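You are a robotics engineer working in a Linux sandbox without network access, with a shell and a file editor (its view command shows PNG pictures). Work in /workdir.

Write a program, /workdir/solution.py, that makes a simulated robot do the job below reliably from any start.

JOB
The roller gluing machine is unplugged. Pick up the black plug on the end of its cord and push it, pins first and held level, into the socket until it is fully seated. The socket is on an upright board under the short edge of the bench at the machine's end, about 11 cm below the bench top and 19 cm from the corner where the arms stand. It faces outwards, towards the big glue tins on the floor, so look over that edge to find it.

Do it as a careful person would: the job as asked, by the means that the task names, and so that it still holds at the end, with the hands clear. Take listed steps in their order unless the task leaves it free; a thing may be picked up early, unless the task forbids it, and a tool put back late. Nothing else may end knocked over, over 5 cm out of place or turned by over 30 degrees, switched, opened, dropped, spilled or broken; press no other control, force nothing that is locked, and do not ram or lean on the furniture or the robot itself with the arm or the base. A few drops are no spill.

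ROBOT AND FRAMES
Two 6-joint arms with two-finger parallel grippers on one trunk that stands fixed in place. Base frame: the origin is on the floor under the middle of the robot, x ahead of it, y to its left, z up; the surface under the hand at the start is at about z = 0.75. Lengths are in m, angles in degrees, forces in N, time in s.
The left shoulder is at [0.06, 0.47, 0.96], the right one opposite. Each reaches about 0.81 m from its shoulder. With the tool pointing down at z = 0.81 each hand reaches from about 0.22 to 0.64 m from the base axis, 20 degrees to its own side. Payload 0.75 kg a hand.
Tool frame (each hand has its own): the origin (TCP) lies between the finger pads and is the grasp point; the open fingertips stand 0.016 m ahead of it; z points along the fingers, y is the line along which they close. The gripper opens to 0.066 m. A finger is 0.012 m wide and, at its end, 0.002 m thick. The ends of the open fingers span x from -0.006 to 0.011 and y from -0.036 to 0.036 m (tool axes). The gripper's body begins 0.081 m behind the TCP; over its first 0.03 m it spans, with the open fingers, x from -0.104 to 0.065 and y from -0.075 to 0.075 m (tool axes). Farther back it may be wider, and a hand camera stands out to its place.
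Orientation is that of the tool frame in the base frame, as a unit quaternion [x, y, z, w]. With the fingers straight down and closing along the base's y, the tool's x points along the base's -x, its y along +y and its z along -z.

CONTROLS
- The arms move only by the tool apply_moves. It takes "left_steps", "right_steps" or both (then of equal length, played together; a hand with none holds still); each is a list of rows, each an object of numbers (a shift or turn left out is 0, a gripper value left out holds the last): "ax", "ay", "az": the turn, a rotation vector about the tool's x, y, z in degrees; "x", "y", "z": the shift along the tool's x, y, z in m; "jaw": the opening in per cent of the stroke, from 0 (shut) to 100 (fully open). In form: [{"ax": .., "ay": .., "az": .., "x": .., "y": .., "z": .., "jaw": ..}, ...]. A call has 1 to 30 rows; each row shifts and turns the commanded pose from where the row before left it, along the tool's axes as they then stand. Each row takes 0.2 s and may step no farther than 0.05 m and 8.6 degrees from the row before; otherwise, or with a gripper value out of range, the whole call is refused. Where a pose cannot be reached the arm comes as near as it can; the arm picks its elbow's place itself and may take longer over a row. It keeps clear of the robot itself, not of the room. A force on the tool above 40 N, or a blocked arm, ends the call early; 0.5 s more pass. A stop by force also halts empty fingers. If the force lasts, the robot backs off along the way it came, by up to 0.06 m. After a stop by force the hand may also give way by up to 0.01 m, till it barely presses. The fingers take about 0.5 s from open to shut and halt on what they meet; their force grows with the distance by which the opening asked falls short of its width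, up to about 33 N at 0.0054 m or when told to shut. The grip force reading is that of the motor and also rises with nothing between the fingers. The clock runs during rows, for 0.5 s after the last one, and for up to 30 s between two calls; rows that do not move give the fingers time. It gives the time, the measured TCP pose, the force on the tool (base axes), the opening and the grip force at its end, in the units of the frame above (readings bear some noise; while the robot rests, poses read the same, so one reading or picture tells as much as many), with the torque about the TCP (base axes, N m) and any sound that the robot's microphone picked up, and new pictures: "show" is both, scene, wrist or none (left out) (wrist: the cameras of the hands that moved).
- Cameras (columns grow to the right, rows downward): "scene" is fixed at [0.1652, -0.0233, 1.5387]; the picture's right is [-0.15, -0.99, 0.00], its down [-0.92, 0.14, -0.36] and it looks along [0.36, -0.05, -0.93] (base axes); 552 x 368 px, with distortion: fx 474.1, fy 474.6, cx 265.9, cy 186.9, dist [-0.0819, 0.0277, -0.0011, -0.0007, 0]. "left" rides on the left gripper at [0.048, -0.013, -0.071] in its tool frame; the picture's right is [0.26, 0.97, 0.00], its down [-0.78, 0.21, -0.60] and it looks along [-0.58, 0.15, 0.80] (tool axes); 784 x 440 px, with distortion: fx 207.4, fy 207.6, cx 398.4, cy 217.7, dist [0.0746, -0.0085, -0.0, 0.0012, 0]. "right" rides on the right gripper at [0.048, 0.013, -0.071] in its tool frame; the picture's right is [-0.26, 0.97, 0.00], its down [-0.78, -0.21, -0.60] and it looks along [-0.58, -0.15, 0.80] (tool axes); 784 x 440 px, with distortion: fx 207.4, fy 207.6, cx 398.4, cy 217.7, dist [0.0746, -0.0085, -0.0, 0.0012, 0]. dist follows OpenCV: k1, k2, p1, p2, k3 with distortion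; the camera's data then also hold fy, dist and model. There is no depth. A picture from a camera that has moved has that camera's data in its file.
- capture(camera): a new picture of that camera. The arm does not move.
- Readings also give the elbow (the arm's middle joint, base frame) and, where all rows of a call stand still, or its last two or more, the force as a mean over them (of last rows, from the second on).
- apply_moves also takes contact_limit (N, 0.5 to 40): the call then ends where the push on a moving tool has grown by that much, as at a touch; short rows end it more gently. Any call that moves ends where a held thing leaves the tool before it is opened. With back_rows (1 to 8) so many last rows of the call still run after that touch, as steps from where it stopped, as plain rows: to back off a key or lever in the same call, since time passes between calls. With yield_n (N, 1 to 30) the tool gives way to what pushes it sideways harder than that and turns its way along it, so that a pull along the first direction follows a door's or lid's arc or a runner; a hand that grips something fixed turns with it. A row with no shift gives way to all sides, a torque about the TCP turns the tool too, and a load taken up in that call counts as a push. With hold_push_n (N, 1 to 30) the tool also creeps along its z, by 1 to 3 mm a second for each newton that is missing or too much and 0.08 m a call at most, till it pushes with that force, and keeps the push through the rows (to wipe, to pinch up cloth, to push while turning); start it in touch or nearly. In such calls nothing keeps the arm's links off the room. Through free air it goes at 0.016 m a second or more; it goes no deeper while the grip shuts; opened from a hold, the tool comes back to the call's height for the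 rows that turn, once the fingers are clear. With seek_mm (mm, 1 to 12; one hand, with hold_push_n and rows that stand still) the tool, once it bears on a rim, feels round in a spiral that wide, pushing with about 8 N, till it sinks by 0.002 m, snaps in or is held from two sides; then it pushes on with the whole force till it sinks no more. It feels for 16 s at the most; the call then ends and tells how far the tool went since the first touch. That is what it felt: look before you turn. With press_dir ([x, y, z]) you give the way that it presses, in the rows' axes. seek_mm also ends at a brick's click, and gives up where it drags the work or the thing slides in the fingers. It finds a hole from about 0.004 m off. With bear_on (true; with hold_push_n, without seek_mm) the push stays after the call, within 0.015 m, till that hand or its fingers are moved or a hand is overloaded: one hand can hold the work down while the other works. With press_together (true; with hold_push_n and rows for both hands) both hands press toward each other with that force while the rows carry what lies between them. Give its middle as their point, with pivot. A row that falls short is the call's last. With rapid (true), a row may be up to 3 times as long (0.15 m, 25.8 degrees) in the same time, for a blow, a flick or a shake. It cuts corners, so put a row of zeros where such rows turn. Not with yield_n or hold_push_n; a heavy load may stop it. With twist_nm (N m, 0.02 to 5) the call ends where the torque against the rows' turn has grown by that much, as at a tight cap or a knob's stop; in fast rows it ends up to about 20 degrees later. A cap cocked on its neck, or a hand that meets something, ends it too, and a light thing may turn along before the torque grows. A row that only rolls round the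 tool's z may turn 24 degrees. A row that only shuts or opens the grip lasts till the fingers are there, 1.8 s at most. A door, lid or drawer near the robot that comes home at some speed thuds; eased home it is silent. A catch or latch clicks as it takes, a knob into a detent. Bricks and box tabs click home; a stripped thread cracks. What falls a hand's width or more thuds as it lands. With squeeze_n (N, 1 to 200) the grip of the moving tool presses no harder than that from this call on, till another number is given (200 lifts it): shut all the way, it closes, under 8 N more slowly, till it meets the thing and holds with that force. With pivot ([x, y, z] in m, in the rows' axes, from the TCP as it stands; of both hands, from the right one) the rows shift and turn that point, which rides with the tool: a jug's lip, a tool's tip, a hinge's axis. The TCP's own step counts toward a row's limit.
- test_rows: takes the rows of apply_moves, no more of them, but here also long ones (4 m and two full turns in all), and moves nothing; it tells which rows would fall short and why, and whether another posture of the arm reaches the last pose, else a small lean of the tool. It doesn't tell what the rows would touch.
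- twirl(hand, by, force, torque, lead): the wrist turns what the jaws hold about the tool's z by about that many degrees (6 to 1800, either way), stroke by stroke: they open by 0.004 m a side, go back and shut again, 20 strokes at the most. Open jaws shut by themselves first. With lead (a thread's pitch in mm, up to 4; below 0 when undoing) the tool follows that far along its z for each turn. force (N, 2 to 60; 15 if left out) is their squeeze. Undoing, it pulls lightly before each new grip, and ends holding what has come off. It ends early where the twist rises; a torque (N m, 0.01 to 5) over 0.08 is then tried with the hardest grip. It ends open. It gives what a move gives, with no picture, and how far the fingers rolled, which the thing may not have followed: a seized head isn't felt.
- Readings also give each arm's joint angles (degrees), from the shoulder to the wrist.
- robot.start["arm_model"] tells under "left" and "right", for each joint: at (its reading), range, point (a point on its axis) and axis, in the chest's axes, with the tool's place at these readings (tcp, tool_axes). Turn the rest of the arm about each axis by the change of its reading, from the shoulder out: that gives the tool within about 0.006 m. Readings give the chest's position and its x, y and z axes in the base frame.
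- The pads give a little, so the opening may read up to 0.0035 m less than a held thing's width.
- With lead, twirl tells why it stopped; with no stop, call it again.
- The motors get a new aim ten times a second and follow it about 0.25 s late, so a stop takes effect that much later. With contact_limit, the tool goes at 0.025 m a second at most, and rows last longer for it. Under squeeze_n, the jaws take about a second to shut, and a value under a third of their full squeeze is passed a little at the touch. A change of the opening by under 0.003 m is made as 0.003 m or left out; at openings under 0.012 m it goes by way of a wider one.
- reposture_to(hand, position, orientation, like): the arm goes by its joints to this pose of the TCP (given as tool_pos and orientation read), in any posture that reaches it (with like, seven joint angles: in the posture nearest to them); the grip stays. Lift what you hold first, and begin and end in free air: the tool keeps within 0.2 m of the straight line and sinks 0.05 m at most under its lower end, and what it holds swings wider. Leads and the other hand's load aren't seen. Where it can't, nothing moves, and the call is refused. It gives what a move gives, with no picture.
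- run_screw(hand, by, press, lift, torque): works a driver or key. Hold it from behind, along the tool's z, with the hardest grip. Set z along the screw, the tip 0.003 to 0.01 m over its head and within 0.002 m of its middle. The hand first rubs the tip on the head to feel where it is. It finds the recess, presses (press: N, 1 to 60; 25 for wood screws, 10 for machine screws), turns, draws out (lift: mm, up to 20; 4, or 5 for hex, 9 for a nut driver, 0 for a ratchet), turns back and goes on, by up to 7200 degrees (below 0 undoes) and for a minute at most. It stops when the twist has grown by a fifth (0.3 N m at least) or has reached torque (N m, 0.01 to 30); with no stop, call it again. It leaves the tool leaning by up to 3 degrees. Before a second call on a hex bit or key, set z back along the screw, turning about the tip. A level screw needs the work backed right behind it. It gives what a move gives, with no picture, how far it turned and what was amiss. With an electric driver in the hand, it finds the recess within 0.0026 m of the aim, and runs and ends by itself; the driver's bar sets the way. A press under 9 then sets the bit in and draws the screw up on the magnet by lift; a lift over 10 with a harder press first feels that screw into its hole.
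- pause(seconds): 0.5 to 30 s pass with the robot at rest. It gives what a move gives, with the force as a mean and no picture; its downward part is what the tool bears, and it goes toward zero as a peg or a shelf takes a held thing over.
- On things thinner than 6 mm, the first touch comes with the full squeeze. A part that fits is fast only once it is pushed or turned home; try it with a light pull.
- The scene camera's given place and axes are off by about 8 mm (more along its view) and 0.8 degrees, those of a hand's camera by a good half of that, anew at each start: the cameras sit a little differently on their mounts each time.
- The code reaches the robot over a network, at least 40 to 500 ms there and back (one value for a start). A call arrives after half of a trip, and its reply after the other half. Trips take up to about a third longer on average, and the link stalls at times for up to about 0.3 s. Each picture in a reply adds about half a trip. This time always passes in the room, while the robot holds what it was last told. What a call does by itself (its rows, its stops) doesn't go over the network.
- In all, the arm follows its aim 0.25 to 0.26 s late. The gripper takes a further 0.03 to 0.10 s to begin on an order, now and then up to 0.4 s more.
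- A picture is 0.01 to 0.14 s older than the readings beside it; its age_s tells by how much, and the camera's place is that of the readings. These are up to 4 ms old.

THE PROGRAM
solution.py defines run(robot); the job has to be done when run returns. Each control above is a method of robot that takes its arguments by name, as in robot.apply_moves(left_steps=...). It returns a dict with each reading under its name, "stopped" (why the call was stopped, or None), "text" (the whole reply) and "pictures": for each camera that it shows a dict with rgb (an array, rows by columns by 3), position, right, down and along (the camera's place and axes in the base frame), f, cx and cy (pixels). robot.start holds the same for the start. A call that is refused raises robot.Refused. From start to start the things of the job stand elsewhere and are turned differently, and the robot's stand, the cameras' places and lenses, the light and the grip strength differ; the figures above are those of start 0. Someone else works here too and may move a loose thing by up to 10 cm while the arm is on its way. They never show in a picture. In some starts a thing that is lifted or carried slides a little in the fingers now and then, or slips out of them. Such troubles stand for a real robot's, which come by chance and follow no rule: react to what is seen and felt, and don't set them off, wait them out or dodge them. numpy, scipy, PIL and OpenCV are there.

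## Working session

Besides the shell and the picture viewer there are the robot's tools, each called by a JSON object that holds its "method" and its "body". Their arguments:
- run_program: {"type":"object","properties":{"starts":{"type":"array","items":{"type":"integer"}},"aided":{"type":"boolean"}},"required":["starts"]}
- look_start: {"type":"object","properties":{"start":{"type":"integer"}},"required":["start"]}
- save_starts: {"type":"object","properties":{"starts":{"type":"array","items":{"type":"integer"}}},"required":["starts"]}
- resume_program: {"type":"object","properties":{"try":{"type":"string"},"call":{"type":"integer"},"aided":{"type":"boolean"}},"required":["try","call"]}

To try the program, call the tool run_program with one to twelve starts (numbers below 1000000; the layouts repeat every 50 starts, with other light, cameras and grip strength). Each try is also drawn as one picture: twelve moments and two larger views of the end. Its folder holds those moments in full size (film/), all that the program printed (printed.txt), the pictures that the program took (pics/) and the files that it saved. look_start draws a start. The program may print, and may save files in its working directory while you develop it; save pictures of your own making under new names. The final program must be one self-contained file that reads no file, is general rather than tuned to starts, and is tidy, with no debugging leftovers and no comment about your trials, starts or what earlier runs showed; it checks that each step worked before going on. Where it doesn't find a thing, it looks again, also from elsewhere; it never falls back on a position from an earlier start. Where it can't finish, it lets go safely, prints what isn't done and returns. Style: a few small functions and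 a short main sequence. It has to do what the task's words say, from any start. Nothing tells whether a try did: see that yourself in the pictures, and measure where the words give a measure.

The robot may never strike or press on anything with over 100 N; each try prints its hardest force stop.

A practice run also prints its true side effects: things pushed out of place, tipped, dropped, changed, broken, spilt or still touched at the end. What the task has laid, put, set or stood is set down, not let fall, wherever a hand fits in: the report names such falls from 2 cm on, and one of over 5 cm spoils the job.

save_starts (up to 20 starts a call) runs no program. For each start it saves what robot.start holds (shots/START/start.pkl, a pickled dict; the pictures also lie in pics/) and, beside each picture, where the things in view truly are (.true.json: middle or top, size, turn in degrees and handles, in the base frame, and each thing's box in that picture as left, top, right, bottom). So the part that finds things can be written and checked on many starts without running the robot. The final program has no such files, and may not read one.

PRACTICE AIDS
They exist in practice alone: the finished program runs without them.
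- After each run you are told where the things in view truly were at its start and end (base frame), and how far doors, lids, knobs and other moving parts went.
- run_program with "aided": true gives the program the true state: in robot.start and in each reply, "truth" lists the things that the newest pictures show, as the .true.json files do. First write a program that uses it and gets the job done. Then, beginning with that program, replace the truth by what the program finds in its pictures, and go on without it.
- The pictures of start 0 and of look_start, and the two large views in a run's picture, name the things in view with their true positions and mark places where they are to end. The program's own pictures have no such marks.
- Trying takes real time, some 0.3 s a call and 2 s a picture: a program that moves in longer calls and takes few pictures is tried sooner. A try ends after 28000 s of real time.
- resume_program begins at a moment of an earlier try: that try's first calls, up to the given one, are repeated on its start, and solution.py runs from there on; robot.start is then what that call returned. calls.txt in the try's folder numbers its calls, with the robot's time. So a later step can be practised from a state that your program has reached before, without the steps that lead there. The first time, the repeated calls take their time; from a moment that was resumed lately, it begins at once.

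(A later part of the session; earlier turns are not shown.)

{"method": "run_program", "body": {"starts": [2,3,4,9], "aided": true}}

```text
start 2: the program ran to its end; ended at 134 s after 56 calls; force stops 0; side effects: none; picture: runs/024_start2/film.png
truly, at the start (base frame, m): roller gluing machine plug middle [0.475, -0.037, 0.771], turned 89.0 degrees; socket middle [0.43, 0.048, 0.64], turned -180.0 degrees; wooden mallet middle [0.694, -0.266, 0.804], turned 151.0 degrees; tangle of rubber bands middle [0.615, -0.07, 0.769], turned 105.0 degrees; tangle of rubber bands middle [0.637, -0.154, 0.769], turned 105.0 degrees; white work tray middle [0.565, -0.335, 0.765], turned 90.0 degrees; tangle of rubber bands middle [0.659, -0.235, 0.769], turned 105.0 degrees; rubber band tin middle [0.666, -0.145, 0.769], turned 105.0 degrees; tangle of rubber bands middle [0.673, -0.055, 0.769], turned 105.0 degrees; tangle of rubber bands middle [0.695, -0.137, 0.769], turned 105.0 degrees; tangle of rubber bands middle [0.717, -0.219, 0.769], turned 105.0 degrees; glue pot lid middle [0.72, -0.359, 0.834], turned 90.0 degrees; yellow glue pot middle [0.72, -0.359, 0.793], turned 90.0 degrees; leather strip middle [0.768, -0.152, 0.751], turned 110.0 degrees; yellow pull ring middle [0.671, -0.409, 0.752], turned 98.0 degrees
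truly, at the end (base frame, m): roller gluing machine plug middle [0.475, -0.037, 0.771], turned 89.0 degrees; socket middle [0.43, 0.048, 0.64], turned -180.0 degrees; batch card middle [0.552, -0.52, 0.759], turned 99.0 degrees; glued block of batch cards middle [0.548, -0.525, 0.755], turned 92.0 degrees; white work tray middle [0.565, -0.335, 0.765], turned 90.0 degrees; tangle of rubber bands middle [0.615, -0.07, 0.769], turned 105.0 degrees; roller gluing machine cord middle [0.667, 0.05, 0.623]; rubber stamp middle [0.545, -0.65, 0.79], turned 90.0 degrees; tangle of rubber bands middle [0.673, -0.055, 0.769], turned 105.0 degrees; wooden mallet middle [0.694, -0.266, 0.804], turned 151.0 degrees; yellow pull ring middle [0.671, -0.409, 0.752], turned 98.0 degrees; glue pot lid middle [0.72, -0.359, 0.834], turned 90.0 degrees; tally sheet middle [0.687, -0.507, 0.764], its own corners [[0.772, -0.577, 0.763], [0.781, -0.45, 0.764], [0.602, -0.437, 0.764], [0.593, -0.565, 0.763]], 100% lying open; tangle of rubber bands middle [0.637, -0.154, 0.769], turned 105.0 degrees; tally book middle [0.703, -0.509, 0.758], turned 86.0 degrees
Once more: the plug is no longer where it was seen.
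Once more: the plug is no longer where it was seen.
Once more: the plug is no longer where it was seen.
Once more: the plug is no longer where it was seen.
Once more: the plug is no longer where it was seen.
The plug is not seated: the plug is no longer where it was seen.

start 3: the program ran to its end; ended at 239 s after 133 calls; force stops 0; side effects: none; picture: runs/024_start3/film.png
truly, at the start (base frame, m): roller gluing machine plug middle [0.443, -0.06, 0.766], turned -55.0 degrees; socket middle [0.48, -0.002, 0.64], turned -180.0 degrees; wooden mallet middle [0.744, -0.316, 0.804], turned 151.0 degrees; roller gluing machine cord middle [0.576, 0.002, 0.661]; tangle of rubber bands middle [0.665, -0.12, 0.769], turned 105.0 degrees
truly, at the end (base frame, m): roller gluing machine plug middle [0.48, 0.012, 0.64], turned -1.0 degrees; socket middle [0.48, -0.002, 0.64], turned -180.0 degrees; roller gluing machine cord middle [0.603, 0.012, 0.708]; tangle of rubber bands middle [0.665, -0.12, 0.769], turned 105.0 degrees; tangle of rubber bands middle [0.723, -0.105, 0.769], turned 105.0 degrees; white work tray middle [0.615, -0.385, 0.765], turned 90.0 degrees; batch card middle [0.602, -0.57, 0.759], turned 99.0 degrees; glued block of batch cards middle [0.598, -0.575, 0.755], turned 92.0 degrees; wooden mallet middle [0.744, -0.316, 0.804], turned 151.0 degrees; tangle of rubber bands middle [0.687, -0.204, 0.769], turned 105.0 degrees; rubber band tin middle [0.716, -0.195, 0.769], turned 105.0 degrees; rubber stamp middle [0.595, -0.7, 0.79], turned 90.0 degrees
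Once more: the plug had to be stood upright first.
Once more: the plug had to be stood upright first.
Once more: the plug had to be stood upright first.
The plug is seated in the socket.

start 4: the program ran to its end; ended at 220 s after 114 calls; force stops 3, the hardest at 40 N; side effects: none; picture: runs/024_start4/film.png
truly, at the start (base frame, m): roller gluing machine plug middle [0.511, -0.056, 0.771], turned -125.0 degrees; socket middle [0.48, 0.048, 0.64], turned -180.0 degrees; wooden mallet middle [0.744, -0.266, 0.804], turned 151.0 degrees; tangle of rubber bands middle [0.665, -0.07, 0.769], turned 105.0 degrees; tangle of rubber bands middle [0.687, -0.154, 0.769], turned 105.0 degrees; white work tray middle [0.615, -0.335, 0.765], turned 90.0 degrees
truly, at the end (base frame, m): roller gluing machine plug middle [0.48, 0.062, 0.64], turned 0.0 degrees; socket middle [0.48, 0.048, 0.64], turned -180.0 degrees; roller gluing machine cord middle [0.65, 0.07, 0.647]; tangle of rubber bands middle [0.665, -0.07, 0.769], turned 105.0 degrees; tangle of rubber bands middle [0.723, -0.055, 0.769], turned 105.0 degrees; batch card middle [0.602, -0.52, 0.759], turned 99.0 degrees; glued block of batch cards middle [0.598, -0.525, 0.755], turned 92.0 degrees; white work tray middle [0.615, -0.335, 0.765], turned 90.0 degrees; rubber stamp middle [0.595, -0.65, 0.79], turned 90.0 degrees; tangle of rubber bands middle [0.687, -0.154, 0.769], turned 105.0 degrees; rubber band tin middle [0.716, -0.145, 0.769], turned 105.0 degrees; tangle of rubber bands middle [0.745, -0.137, 0.769], turned 105.0 degrees; wooden mallet middle [0.744, -0.267, 0.803], turned 152.0 degrees
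Once more: the right hand met something.
Once more: the plug was not gripped.
The plug is seated in the socket.

start 9: the program ran to its end; ended at 199 s after 149 calls; force stops 5, the hardest at 40 N; side effects: none; picture: runs/024_start9/film.png
truly, at the start (base frame, m): roller gluing machine plug middle [0.523, -0.135, 0.771], turned -85.0 degrees; socket middle [0.53, -0.052, 0.64], turned -180.0 degrees; wooden mallet middle [0.795, -0.366, 0.804], turned 151.0 degrees
truly, at the end (base frame, m): roller gluing machine plug middle [0.53, -0.034, 0.64], turned 2.0 degrees; socket middle [0.53, -0.052, 0.64], turned -180.0 degrees; roller gluing machine cord middle [0.657, -0.027, 0.687]; white work tray middle [0.665, -0.435, 0.765], turned 90.0 degrees; rubber band tin middle [0.766, -0.244, 0.769], turned 105.0 degrees; wooden mallet middle [0.795, -0.366, 0.804], turned 151.0 degrees; batch card middle [0.652, -0.62, 0.759], turned 99.0 degrees; glued block of batch cards middle [0.648, -0.625, 0.755], turned 92.0 degrees
The plug is not seated: the plug is in the socket but did not click home.
```

```bash
cd /workdir; c(){ sed -e 's/>go>reach//; s/>reach//; s/fetch_and_start>//; s/lag\[[^]]*\]//; s/ d \[[^]]*\]//; s/  */ /g; s/\[ /[/g; s/{.stride.: [0-9.]*}//; s/>plug_on_bench>best//' | cut -c1-150; }; echo == 2; grep -v "socket 0\|tips 0" runs/024_start2/debug.txt | sed -n 3,9p | c; echo == 3; grep "TROUBLE\|^grip\|set_down\|plug 0.[6-9].*T" runs/024_start3/debug.txt | head -34 | c; echo == 4;  grep -v "socket 0\|tips 0\|plug 0.[0-4]" runs/024_start4/debug.txt | sed -n '3,/hand_over/p' | grep -v "clear_hands\|find_socket" | c
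```

```text
== 2
c4 t8 #4 find_plug plug 0.76 at [494. -36.6 774.6] [88.1 -44.3 -7.9] (0.1s) T[475. -37. 771.] y89.0 t0
c4 t8 #5 find_plug plug 0.35 at [558.9 125.1 772.2] [-93.8 31.8 -3. ] (0.1s) T[475. -37. 771.] y89.0 t0
c4 t8 #6 find_plug plug 0.32 at [171.8 -487.4 778.3] [-179.7 -0.6 -0. ] (0.1s) T[475. -37. 771.] y89.0 t0
 c5 pick_up right p[482.7 -39.6 892.1] q[55.2 36.8 79.1 -50. 41.6 85.8] w66.0 F[-10.4 -14.1 2.3] {'jaw': 100}
c6 t15 #8 pick_up plug 0.54 at [589.1 -107.7 778. ] [-71.3 -43.1 3.7] (0.9s) T[475. -37. 771.] y89.0 t0
c6 t15 #9 pick_up plug 0.28 at [519.4 -130.2 784.8] [117.6 24.5 2.6] (2.2s) T[475. -37. 771.] y89.0 t0
c6 t15 #10 pick_up plug 0.56 at [585.5 -26.1 767.1] [110.3 32. -7.6] (1.0s) T[475. -37. 771.] y89.0 t0
== 3
c4 t9 #4 find_plug plug 0.73 at [465.9 -61.6 774.6] [-56. -46.4 1.2] (0.1s) T[443. -60. 766.] y-55.0 t45
c6 t16 #8 pick_up plug 0.75 at [450.3 -65.3 768.5] [-57. -49.7 -2.7] (1.4s) T[443. -60. 766.] y-55.0 t45
grip [4.4 -4.8 7. ] [-0.3 0.7 -0.7] [40.4 58.9 49.4 15.2 75.5 1.8] None
c9 t24 #12 pick_up>follow plug 0.74 at [448.6 -60.6 767.7] [-55.8 -48.6 -3.5] (0.1s) T[443. -60. 766.] y-55.0 t45
c11 t26 #14 pick_up>follow plug 0.72 at [448.7 -59.2 768.6] [-54.7 -47.6 -3.3] (0.1s) T[443. -60. 766.] y-55.0 t45
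 c15 pick_up>set_down right p[420.3 -82. 807.4] q[43.2 34.9 117.8 -18.7 -34.2 16.3] w35.5 F[8.9 7.9 -12.4] 
 c16 pick_up>set_down right p[420.2 -83.1 783.1] q[43. 39.3 117.1 -17.4 -38.1 14.7] w35.5 F[-7.4 -6.8 7.6] 
 c17 pick_up>set_down>grip right p[420.6 -82.8 783.2] q[43.1 39.3 116.9 -17.4 -37.9 14.6] w65.5 F[-7.8 -6.6 6.9] {'jaw': 100, 'rest': 2}
TROUBLE the plug had to be stood upright first
c24 t48 #19 find_plug plug 0.74 at [460.7 -69.6 775.1] [-56.9 -47. 1.3] (0.2s) T[437. -68. 766.] y-55.0 t45
c26 t55 #23 pick_up plug 0.76 at [443.9 -72.7 766.8] [-56.4 -49.7 -1.9] (1.5s) T[437. -68. 766.] y-55.0 t45
grip [2.2 -5.1 7.3] [-0.1 0.7 -0.7] [43.1 56.9 52.7 7.7 74.3 6.1] None
c29 t63 #27 pick_up>follow plug 0.73 at [444.5 -68.7 768.5] [-56.6 -48.3 -4.1] (0.1s) T[437. -68. 766.] y-55.0 t45
c31 t66 #29 pick_up>follow plug 0.77 at [444.6 -67.2 769.6] [-55. -47.5 -3. ] (0.1s) T[437. -68. 766.] y-55.0 t45
 c35 pick_up>set_down right p[416.8 -89.6 803.8] q[47.6 34.3 119.9 3.5 -33.8 0.5] w35.4 F[8.7 8.6 -12.2] 
 c36 pick_up>set_down right p[418.4 -88.6 786.9] q[47.7 37.8 119. 3.9 -37.3 0.7] w35.4 F[-5.6 -6.4 9.5] 
 c37 pick_up>set_down>grip right p[417.4 -87.8 785.6] q[47.7 38. 118.9 3.1 -37.3 1.1] w66.0 F[-5.8 -6.4 8.1] {'jaw': 100, 'rest': 2}
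TROUBLE the plug had to be stood upright first
c44 t88 #34 find_plug plug 0.75 at [472.7 -70.1 775.1] [-59.4 -46.5 0. ] (0.1s) T[449. -68. 766.] y-58.0 t45
c46 t94 #38 pick_up plug 0.77 at [455.3 -73.3 767.5] [-59.1 -50. -2.6] (1.5s) T[449. -68. 766.] y-58.0 t45
grip [4.4 -4.8 7. ] [-0.3 0.7 -0.7] [39.4 58.4 50.7 15.3 74.8 2.7] None
c49 t102 #42 pick_up>follow plug 0.77 at [455. -68.7 767.2] [-58.7 -47.8 -3.9] (0.1s) T[449. -68. 766.] y-58.0 t45
c51 t104 #44 pick_up>follow plug 0.73 at [455.3 -67.6 768.6] [-58.2 -48.1 -3.8] (0.1s) T[449. -68. 766.] y-58.0 t45
 c58 pick_up>set_down right p[426.3 -88.5 808.9] q[43.3 34.6 118.5 -13.5 -34.6 13.4] w36.3 F[8.2 9. -12.9] 
 c59 pick_up>set_down right p[426. -89.4 784.3] q[43.3 38.9 117.6 -12.2 -37.9 11.8] w36.3 F[-7.9 -6.9 8.2] 
 c60 pick_up>set_down>grip right p[426.2 -88. 785.3] q[43.4 38.9 117.4 -12.3 -37.7 12. ] w66.0 F[-8.3 -6.7 7.1] {'jaw': 100, 'rest': 2}
TROUBLE the plug had to be stood upright first
c67 t130 #49 find_plug plug 0.76 at [445. -91.9 775.7] [-55.2 -1.1 0.7] (0.1s) T[427. -85. 771.] y-55.0 t5
c69 t136 #53 pick_up plug 0.84 at [428.5 -94.4 779.1] [-53.3 10.2 -2.1] (1.4s) T[427. -85. 771.] y-55.0 t5
grip [2.2 12.2 7.9] [-0.1 -0.3 -0.9] [42.6 56. 52.1 7.1 81. 5.4] [37.9 36.3 83.9 23. 54. 100.1]
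c72 t143 #57 pick_up>follow plug 0.86 at [428.4 -91. 777.6] [-52.3 8.3 -1.7] (0.1s) T[427. -85. 771.] y-55.0 t5
c74 t146 #59 pick_up>follow plug 0.85 at [429. -90. 778.6] [-52.3 5.9 -1.5] (0.1s) T[427. -85. 771.] y-55.0 t5
c79 t156 #60 hand_over>follow plug 0.85 at [421.9 -94.2 824.1] [-162.3 -1. -4.9] (0.1s) T[424. -92. 820.] y-166.0 t6
c81 t159 #62 hand_over plug 0.78 at [423.1 -94.1 833. ] [-167. -5.8 -2.7] (2.4s) T[424. -92. 820.] y-166.0 t6
== 4
c4 t9 #4 find_plug plug 0.76 at [503.3 -58.9 774.6] [-124.5 1.4 0.1] (0.1s) T[511. -56. 771.] y-125.0 t1
 c5 pick_up right p[506.7 -65.3 897. ] q[35.5 65.6 14. 20.6 98.1 -105.2] w66.0 F[-9. -6.5 1.1] {'jaw': 100}
c6 t19 #7 pick_up plug 0.83 at [507.1 -55. 783.7] [-128.9 -3.4 1.9] (1.8s) T[511. -56. 771.] y-125.0 t1
grip [2.2 9.7 9.1] [-0.1 -0.2 -1. ] [36.9 61.7 41.2 16.2 71.3 72.1] [46.4 45.2 65. 9.5 64.8 117.7]
 !! 7 pick_up>drive stopped in row 24 (right hand): the force on the tool passed its limit at 40 N (the readings are from after the stop); the command
 c7 pick_up right p[513.6 -63.3 885. ] q[36.8 59.2 28.2 15.7 87.1 55.6] w66.0 F[-24. -16.9 -4.3] 
 !! 8 pick_up>drive stopped in row 3 (right hand): the force on the tool passed its limit at 40 N (the readings are from after the stop); the commande
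 c8 pick_up right p[512.5 -64.2 839.3] q[36.8 58.8 37.7 16. 78.1 70.9] w66.0 F[-19.6 -13.8 -3.8] 
TROUBLE the right hand met something
 c16 find_plug right p[418.4 -69.1 980.2] q[48.3 40.2 44.3 -0.4 95.5 48.6] w66.0 F[25. 26.5 7.7] {'jaw': 100}
c17 t44 #16 find_plug plug 0.74 at [503.2 -57.1 769.5] [-128.4 -6.5 0.1] (0.4s) T[511. -56. 771.] y-125.0 t1
 c18 pick_up right p[503.7 -65.1 875. ] q[39.6 56. 35.2 8.4 83.6 78.1] w66.0 F[-26.4 -22.3 -2.4] {'jaw': 100}
c19 t50 #19 pick_up plug 0.79 at [509.4 -56.5 778.7] [-129.8 6.2 2.5] (1.6s) T[511. -56. 771.] y-125.0 t1
c19 t50 #21 pick_up plug 0.55 at [627.5 -147.5 775. ] [-76. -54.4 3.4] (0.7s) T[511. -56. 771.] y-125.0 t1
grip [4.4 7. 9.4] [-0.3 0. -1. ] [43.2 50.6 64.5 -4.9 45.8 84.8] [49.7 49.7 55.6 0. 74.7 124.7]
 c20 pick_up right p[509. -62.5 887.7] q[43.3 43.1 58.9 -3.9 59.3 83.8] w66.0 F[23.4 20.7 -0.5] 
 c21 pick_up right p[508.6 -64.7 831.8] q[43.3 46.5 63.7 -4.7 51.2 84.3] w66.0 F[4.8 4. 6.1] 
c22 t59 #23 pick_up>follow plug 0.79 at [511.7 -62.4 777.4] [-131.5 -1.6 0.6] (0.2s) T[511. -56. 771.] y-125.0 t1
 c23 pick_up right p[511.8 -70.3 801.2] q[40.2 50.8 60.9 4.8 52.7 79.9] w66.0 F[-21.2 -16.9 2.4] 
c24 t62 #25 pick_up>follow plug 0.81 at [514.7 -63. 780.8] [-131.3 -4.7 0.5] (0.1s) T[511. -56. 771.] y-125.0 t1
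 c25 pick_up right p[514.4 -72. 786.6] q[38.8 52.9 59.9 9.1 52.5 76.3] w66.0 F[-19.9 -15. 3.1] 
 c26 pick_up right p[516. -70.9 786.7] q[38.7 53.2 59.2 9.6 52.6 76. ] w66.0 F[-14.6 -11.8 3.1] 
 c27 pick_up right p[519.7 -70.4 792.9] q[38.7 52.7 59. 9. 52.5 76. ] w66.0 F[19.7 16.2 -5.8] 
 c28 pick_up right p[518. -71.5 788.7] q[38.6 52.9 59.4 9.5 52.2 76.2] w66.0 F[5.2 4.2 5. ] 
 c29 pick_up>grip right p[517.3 -71.9 786.7] q[38.6 53.1 59.4 9.5 52.3 76.2] w38.3 F[-4.4 -3. 4.4] {'jaw': 0, 'rest': 2}
TROUBLE the plug was not gripped
c36 t81 #30 find_plug plug 0.76 at [500.2 -60.7 775.1] [-127.7 0. -0.1] (0.1s) T[509. -58. 771.] y-128.0 t1
 c37 pick_up right p[501.8 -69.5 889.1] q[38.4 55. 34.8 11.6 85.8 76.1] w66.0 F[-26.4 -21.8 -2.9] {'jaw': 100}
c38 t89 #32 pick_up plug 0.81 at [505.6 -57.5 779.5] [-133.1 -2.1 0. ] (1.5s) T[509. -58. 771.] y-128.0 t1
c38 t89 #34 pick_up plug 0.52 at [631.7 -150.8 772.6] [-81.3 -57.3 -0.1] (0.7s) T[509. -58. 771.] y-128.0 t1
grip [2.2 9.7 9.1] [-0.1 -0.2 -1. ] [37.5 61.3 42.3 13.9 70.8 77.5] [46.4 45.2 65. 9.5 64.8 117.7]
 c39 pick_up right p[507.3 -63.9 881.3] q[38. 57. 32.8 13. 84.9 81.3] w66.0 F[-22.8 -18. -0.9] 
 c40 pick_up right p[510.1 -62.6 835. ] q[37.8 58.7 38.4 13.8 77.3 79.5] w66.0 F[6.3 5.7 6.1] 
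c41 t96 #36 pick_up>follow plug 0.82 at [509. -60.7 781.7] [-133.5 -1.1 -0.1] (0.2s) T[509. -58. 771.] y-128.0 t1
 c42 pick_up right p[515.5 -68.5 808.4] q[37.5 60.2 40.3 12.5 73.7 78.8] w66.0 F[7.7 6.8 4.9] 
c43 t100 #38 pick_up>follow plug 0.81 at [511.5 -61.9 782.3] [-133.9 -0.6 0.1] (0.1s) T[509. -58. 771.] y-128.0 t1
 c44 pick_up right p[518.2 -68.5 793.7] q[37.4 61.2 41.2 12.3 71.2 78.6] w66.0 F[7. 5.5 4.9] 
 c45 pick_up right p[518.7 -68.9 793.4] q[37.4 61.2 41.2 12.2 71.1 78.6] w66.0 F[8.3 6.9 -1.9] 
 c46 pick_up right p[518.7 -69. 793.4] q[37.4 61.2 41.3 12.2 71. 78.6] w66.0 F[11.1 9.1 -2.8] 
 c47 pick_up right p[518.7 -69. 793.4] q[37.4 61.2 41.3 12.2 71. 78.6] w66.0 F[10.9 9.2 -3.4] 
 c48 pick_up right p[517.2 -68.7 789.5] q[37.4 61.3 41.9 12.7 70.4 78.2] w66.0 F[28.6 23.2 -1.8] 
 c49 pick_up>grip right p[517. -68.8 789.2] q[37.4 61.3 41.8 12.6 70.6 78.2] w36.6 F[28.5 22.7 -0.5] {'jaw': 0, 'rest': 2}
 c50 pick_up right p[516.5 -72. 809.2] q[37.2 60.5 39.6 12.4 74.8 79.1] w36.6 F[-4.1 -1. -9.7] 
 c51 hand_over right p[421.8 -49.2 827.9] q[46.4 45.2 65.2 9. 64.6 117.8] w36.6 F[20.3 20.5 -5.3] 
```

```bash
cd /workdir && wc -l src/*.py && cat src/d_job.py
```

```text
  102 src/a_geometry.py
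  161 src/b_vision.py
  161 src/c_arm.py
  316 src/d_job.py
   51 src/z_debug.py
  791 total


# ---------------------------------------------------------------- finding the socket and the plug

FACING = turn(x=-90)           # the socket faces +y; a plug turned like this has its cord up
HAND_OVER = turn(z=195)        # the plug upright, its cord towards the left hand
TAKING, PLUGGING = (44, 50, 74, 75, 44, 110), (38, 33, 95, 46, 20, -61)        # postures of the left arm
RIGHT_REST = shift(0.33, -0.45, 1.0) @ turn(y=180)


def find_socket(left):
    """Looks back under the bench's edge, from further places if need be."""
    guesses = [shift(x, y, BENCH - 0.11) @ FACING for x in np.arange(0.33, 0.64, 0.025) for y in np.arange(-0.12, 0.12, 0.015)]
    for place in ((0.46, 0.13, 0.75), (0.40, 0.14, 0.72), (0.52, 0.14, 0.72), (0.46, 0.19, 0.78)):
        left.go(shift(*place) @ turn(x=-15) @ HAND_OVER @ boot_grip(50, 30), near=TAKING)
        view = left.look(calibrate=True)
        score, socket = best(view.find(SOCKET, at, 0.015, (5, 5, 5)) for at in view.search(SOCKET, guesses, 16, keep=3))
        if score > 0.6:
            return socket
    raise Trouble("the socket was not found")


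def plug_on_bench(view, spread):
    """The plug in a view of the bench, standing on its pins or tipped either way; or None."""
    turns = [turn(z=yaw) @ turn(x=tilt) for yaw in range(0, 360, 20) for tilt in (-45, 0, 28)]
    score, plug = best(view.find(PLUG, shift(*spot), spread, (15, 4, 10), turns) for spot in dark_spots(view)[:3])
    return plug if score > 0.58 else None


def find_plug(robot, left, right, meeting):
    """A view of the bench and the plug in it: from the scene camera or, failing that, from the right hand."""
    view = View(robot.capture(camera="scene")["pictures"]["scene"])
    view.hidden = view.cover([carry(arm.tool, HAND) for arm in (left, right)])
    plug = plug_on_bench(view, 0.008)
    for x, y in ((0, -0.03), (-0.08, -0.1), (0.05, -0.12)):
        if plug is None:
            above = shift(x, y, 0.16) @ meeting @ turn(z=-195) @ turn(y=180)
            right.go(above, near=right.postures(RIGHT_REST)[0], damping=0.01, jaw=100)
            view = right.look(calibrate=True)
            plug = plug_on_bench(view, 0.02)
    if plug is None:
        raise Trouble("the plug was not found")
    return view, plug


def follow(view, shape, guess, spread, name):
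    """A thing that should be near the guess; searched for more widely if it is not."""
    found = view.find(shape, guess, spread, (5, 5, 5))
    if found[0] < 0.65:
        turns = [turn(*by) for by in itertools.product((-14, 0, 14), repeat=3) if np.count_nonzero(by) < 3]
        score, at = view.find(shape, guess, spread + 0.008, (8, 8, 8), turns)
        found = best([found, (score - 0.05, at)])
    if found[0] < 0.5:
        raise Trouble(f"the {name} is not where it should be")
    return found[1]


# ---------------------------------------------------------------- picking the plug up and handing it over

def body_grip(lean, side, flip):
    """The right tool in the plug's frame: across the body from behind, leaning away from the cord."""
    return shift(0, 0.004, -0.006) @ turn(x=-lean) @ turn(y=side) @ aim((0, 0, -1), (0, flip, 0)) @ shift(-0.003, 0, -0.016)


def boot_grip(rise, swing):
    """The left tool in the plug's frame: across the cord's boot, slanting towards the body."""
    along = (turn(y=-swing) @ turn(x=rise))[:3, :3] @ (0, 0, -1)
    return shift(0, -0.0235, 0) @ aim(along, (0, 1, 0)) @ shift(-0.008, 0, -0.016)


def choose_boot_grip(left, socket):
    """The farther the socket, the more the hand has to point along the arm."""
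    for grip in (boot_grip(50, 30), boot_grip(46, 35), boot_grip(42, 40)):
        if left.nearest(socket @ shift(z=0.02), inv(grip), np.array(PLUGGING, float), 0.01)[1] < left.high[1] - 3:
            break
    return grip


def strain(joints):
    """How hard a posture is on the arm: 0 when it is well within its reach."""
    return max(0, 18 - joints[2]) + 3 * max(0, joints[1] - 67) + max(0, 15 - joints[4]) + max(0, abs(joints[5]) - 165)


def crowding(view, clutter, tool):
    """How low the hand's corners hang over the bench and over the things on it."""
    corners = carry(tool, HAND_CORNERS)
    u, v = np.int32(np.clip(view.pixels(corners), 0, view.size - 1)).T
    height = (corners[:, 2] - BENCH) / MM
    return 0.25 * clutter[v, u] @ np.maximum(150 - height, 0) + 2 * max(0, 60 - height.min())


def choose_body_grip(right, plug, meeting, view):
    """The grip and the postures for taking and giving the plug, with the cord unwinding on the way between them.
    A grip that leans towards the cord leaves the left hand no room, and has no posture for giving."""
    clutter = clutter_round(view, plug[:3, 3])
    unwind = heading(meeting) % 360 - ((heading(plug) + 30) % 360 - 30)
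    choices = []
    for lean, side, flip in itertools.product((-45, -30, 0, 10, 20, 30, 45), (0, -8, 8, -16, 16), (1, -1)):
        grip = body_grip(lean, side, flip)
        for take in right.postures(plug @ grip):
            cost = 3 * strain(take) + crowding(view, clutter, plug @ grip) + abs(side) + 0.2 * abs(lean - 25)
            if lean < 0:
                choices.append((cost + 90 + 50 * (flip > 0), grip, take, None))
                continue
            for give in right.postures(meeting @ body_grip(lean, 0, flip)):
                winds = abs((give - take) @ (1, 0, 0, 0, 0, -1) - unwind) > 180
                choices.append((cost + 3 * strain(give) + max(0, 20 - lean) * (1.5 + flip / 2) + 30 * winds, grip, take, give))
    if not choices:
        raise Trouble("the plug is out of reach")
    return min(choices, key=lambda choice: choice[0])[1:]


def pick_up(right, view, seen, meeting):
    """Takes the plug by its body and lifts it; gives the posture for handing it over."""
    grip, take, give = choose_body_grip(right, seen, meeting, view)
    right.go(shift(z=0.11) @ seen @ grip, near=take, damping=0.01, jaw=100)
    plug = plug_on_bench(right.look(calibrate=True), 0.025)
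    if plug is None or np.linalg.norm((plug - seen)[:2, 3]) > 0.05:
        raise Trouble("the plug is no longer where it was seen")
    view.place = shift(*(plug - seen)[:3, 3]) @ view.place
    grip, take, give = choose_body_grip(right, plug, meeting, view)
    _p('grip', between(np.eye(4), grip)[:3] * 1000, grip[:3, 2], take, give)
    right.go(shift(z=0.10) @ plug @ grip, near=take, damping=0.01)
    for height, spread in ((0.05, 0.015), (0.02, 0.006)):
        insist(right.go(shift(z=height) @ plug @ grip, near=take, stride=0.02), "the right hand met something")
        plug = follow(right.look(calibrate=True), PLUG, plug, spread, "plug")
    insist(right.go(plug @ grip, within=0.002, stride=0.015), "the right hand met something")
    right.grip(0)
    insist(0.031 < right.width < 0.038, "the plug was not gripped")
    right.held = inv(right.tool) @ plug
    insist(right.go(shift(z=0.03) @ right.tool, stride=0.015), "the plug was not lifted")
    if give is None:
        set_down(right, plug @ PIN_TIPS @ turn(x=15 - np.degrees(np.arcsin(plug[2, 1]))) @ inv(PIN_TIPS), right.joints)
        raise Trouble("the plug had to be stood upright first")
    return give


def set_down(arm, place, near):
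    arm.go(shift(z=0.02) @ place, arm.held, near, damping=0.01, stride=0.02)
    arm.go(shift(z=-0.003) @ place, arm.held, stride=0.01)
    arm.grip(100)


def hand_over(right, left, give, grip):
    """The right hand holds the plug up, and the left hand takes it by the boot."""
    insist(right.reach(give, stride=0.02) and right.width > 0.031, "the plug left the right hand")
    plug = follow(right.look(), PLUG, right.tool @ right.held, 0.008, "plug")
    right.held = inv(right.tool) @ plug
    shape = PLUG + [(carry(inv(right.held), part), weight) for part, weight in finger_shape(right.width + 0.001, -28)]
    left.go(plug @ grip @ shift(z=-0.08), near=TAKING, damping=0.01, jaw=100)
    turns = [turn(z=yaw) @ turn(x=tilt) for yaw in (-6, 0, 6) for tilt in (-6, 0, 6)]
    plug = left.look(calibrate=True).find(shape, plug, 0.05, (6, 6, 6), turns)[1]
    for back, spread, jaw in ((0.045, 0.012, 100), (0.02, 0.006, 45)):
        insist(left.go(plug @ grip @ shift(z=-back), stride=0.015, jaw=jaw), "the left hand met something")
        plug = follow(left.look(), shape, plug, spread, "plug")
    for _ in range(4):
        insist(left.go(plug @ grip, within=0.001, stride=0.01), "the left hand met something")
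        plug = follow(left.look(), shape, plug, 0.004, "plug")
        _p('   boot', between(plug @ grip, left.tool) * (1e3, 1e3, 1e3, 1, 1, 1))
        if np.linalg.norm(between(plug @ grip, left.tool)[:3]) < 0.0025:
            break
    left.grip(0)
    insist(0.008 < left.width < 0.012, "the boot was not gripped")
    left.held = inv(left.tool) @ plug
    right.grip(100)
    right.go(right.tool @ shift(z=-0.06))
    right.reach(right.postures(RIGHT_REST)[0])
    left.held = inv(left.tool) @ follow(left.look(), PLUG, left.tool @ left.held, 0.006, "plug")
    _p('   held', between(inv(grip), left.held) * (1e3, 1e3, 1e3, 1, 1, 1))
    insist(np.linalg.norm(between(inv(grip), left.held)[3:]) < 15, "the plug sits askew in the left hand")


def clear_hands(left, right, meeting):
    """Puts a held plug back on the bench, and takes both hands away, open."""
    for arm, near in ((left, TAKING), (right, right.joints)):
        if arm.held is not None and arm.width > 0.006:
            plug = arm.tool @ arm.held
            if plug[2, 3] < BENCH:
                arm.go(shift(y=0.05) @ arm.tool, damping=0.5, stride=0.01)
                arm.go(shift(z=meeting[2, 3] - plug[2, 3]) @ arm.tool, stride=0.02)
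            place = meeting if arm is left else plug
            arm.go(place, arm.held, near, damping=0.01, stride=0.02)
            set_down(arm, pose(place[:3, :3], (*place[:2, 3], BENCH + 0.031)), arm.joints)
        if arm.tool[2, 3] < 0.9 and not arm.parked:
            arm.grip(100 if arm.held is None else 60)
            arm.go(arm.tool @ shift(z=-0.05), damping=0.5, stride=0.015)
    right.go(shift(z=max(0, 0.92 - right.tool[2, 3])) @ right.tool, damping=0.5)
    right.reach(right.postures(RIGHT_REST)[0])


# ---------------------------------------------------------------- plugging in

def sight(left, socket, spread=0.004):
    """Sees the held plug and the socket in one picture; gives the socket and the pin tips' shift and turn from it."""
    insist(left.width > 0.006, "the plug left the left hand")
    view = left.look()
    plug = follow(view, PLUG, left.tool @ left.held, 0.004, "plug")
    left.held = inv(left.tool) @ plug
    view.hidden |= view.cover([carry(plug, part) for part in [BODY, BOOT] + PINS], 3)
    socket = follow(view, SOCKET, socket, spread, "socket")
    _p('   tips', between(socket, plug @ PIN_TIPS) * (1e3, 1e3, 1e3, 1, 1, 1), _depth())
    return socket, between(socket, plug @ PIN_TIPS)


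def bring_to_socket(left, socket):
    insist(left.go(shift(0, 0.07, 0.16) @ socket, left.held, PLUGGING, damping=0.01, stride=0.02), "the plug was not carried")
    left.held = inv(left.tool) @ follow(left.look(), PLUG, left.tool @ left.held, 0.006, "plug")
    for rise, gap, spread in ((0.04, 0.06, 0.03), (0.015, 0.03, 0.01), (0.005, 0.014, 0.01)):
        insist(left.go(socket @ shift(0, -rise, gap), left.held @ PIN_TIPS, stride=0.015), "the plug was not carried")
        socket = sight(left, socket, spread)[0]
    return socket


def start_pins(left, socket):
    """Steers the pins into the holes, picture by picture, till they are deep enough to bear the plug."""
    socket, miss = sight(left, socket)
    _checkpoint(left, socket)
    pushes = 0
    for _ in range(45):
        off, gap, tilt = np.hypot(*miss[:2]), miss[2], np.hypot(*miss[3:5])
        pushes = pushes + 1 if gap < -0.002 else 0
        if tilt < 5 and gap < (-0.008 if pushes < 8 else -0.006):
            return socket
        if gap < -0.002:
            step = 0.004 if tilt < 4 else 0.001
        elif gap > 0.002 or (off < 0.002 and tilt < 4):
            step = max(0.002, 0.4 * gap)
        else:
            step = -0.001 if tilt < 4 else -0.008
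        left.go(socket @ shift(z=gap - step), left.held @ PIN_TIPS, damping=0.1 if gap - step > 0.004 else 0.5, stride=0.01)
        socket, miss = sight(left, socket)
    raise Trouble("the pins did not go into the holes")


def inspect(left, socket):
    """The socket, and how far the back of the plug in it stands off its face."""
    view = left.look()
    fingers_alone = view.hidden
    view.hidden = view.hidden | view.cover([carry(socket, block((-20, 20), (-45, 22), (0, 42), 5))])
    socket = follow(view, SOCKET, socket, 0.01, "socket")
    view.hidden = fingers_alone
    guesses = [socket @ shift(z=z) for z in np.arange(0.012, 0.03, 0.003)]
    score, plug = best(view.fit(PLUG, at, at, (0.0005, 0.001, 0.003, 2, 2, 2), (2, 1.5, 1, 1)) for at in guesses)
    _p('   tips', round(score, 2), between(socket, plug @ PIN_TIPS) * (1e3, 1e3, 1e3, 1, 1, 1), _depth())
    insist(score > 0.4, "the plug did not stay in the socket")
    return socket, between(socket, plug)[2] + 0.012


def push(left, socket, tip, back):
    """Pushes on the middle of the plug's back with shut fingertips, ever harder; tells whether the plug clicked."""
    left.grip(0)
    left.go(socket @ shift(z=back + 0.003), tip, within=0.002, stride=0.01, damping=0.2)
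    start, clicked = between(socket, left.tool @ tip), False
    _p('   finger', start * (1e3, 1e3, 1e3, 1, 1, 1))
    for force in (6, 12, 17, 22, 27, 32, 38):
        done = left.press(socket @ shift(z=between(socket, left.tool @ tip)[2]), tip, -force * socket[:3, 2])
        now, clicked = between(socket, left.tool @ tip), "snap" in str(left.reply.get("heard"))
        _p('   finger', force, now * (1e3, 1e3, 1e3, 1, 1, 1))
        if clicked or not done or np.hypot(*(now - start)[:2]) > 0.008:
            break
    left.relax()
    left.go(shift(-0.005, 0.025, 0.01) @ left.tool, stride=0.01, damping=0.5)
    left.grip(100)
    return clicked


def press_home(left, socket, grip):
    """Lets go of the boot, which lies too far from the pins' line for a firm push, and pushes the plug's back."""
    left.relax()
    left.grip(45)
    left.go(shift(-0.015, 0.04, 0.015) @ left.tool, stride=0.01, damping=0.5)
    tip = inv(aim(grip[:3, 2], (0, 0, 1)) @ shift(0.002, 0, -0.016))
    _checkpoint(left, socket, grip)
    left.go(socket @ shift(0, -0.01, 0.065), tip, damping=0.2, jaw=100)
    socket, back = inspect(left, socket)
    for _ in range(5):
        left.go(socket @ shift(z=back + 0.01), tip, stride=0.01, damping=0.2)
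        socket, back = inspect(left, socket)
        clicked = push(left, socket, tip, back)
        socket, back = inspect(left, socket)
        if clicked and back < 0.026:
            return
    raise Trouble("the plug is in the socket but did not click home")


def fetch_and_start(robot, left, right, socket, grip, meeting):
    """Gets the pins into the socket; after a mishap it clears the hands and begins again."""
    for tries_left in range(5, -1, -1):
        try:
            give = pick_up(right, *find_plug(robot, left, right, meeting), meeting)
            left.parked = False
            hand_over(right, left, give, grip)
            return start_pins(left, bring_to_socket(left, socket))
        except Trouble as trouble:
            _p('TROUBLE', trouble)
            clear_hands(left, right, meeting)
            if not tries_left:
                raise
            print(f"Once more: {trouble}.")
            socket = find_socket(left)
            left.parked = True


def run(robot):
    left, right = Arm(robot, "left"), Arm(robot, "right")
    try:
        right.reach(right.postures(RIGHT_REST)[0])
        socket = find_socket(left)
        left.parked, right.parked = True, False
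        grip = choose_boot_grip(left, socket)
        meeting = shift(socket[0, 3] - 0.06, socket[1, 3] - 0.10, BENCH + 0.07) @ HAND_OVER
        press_home(left, fetch_and_start(robot, left, right, socket, grip, meeting), grip)
        print("The plug is seated in the socket.")
    except (Trouble, robot.Refused) as trouble:
        print(f"The plug is not seated: {trouble}.")
    left.go(shift(-0.03, 0.06, 0.08) @ left.tool, damping=0.5)
```

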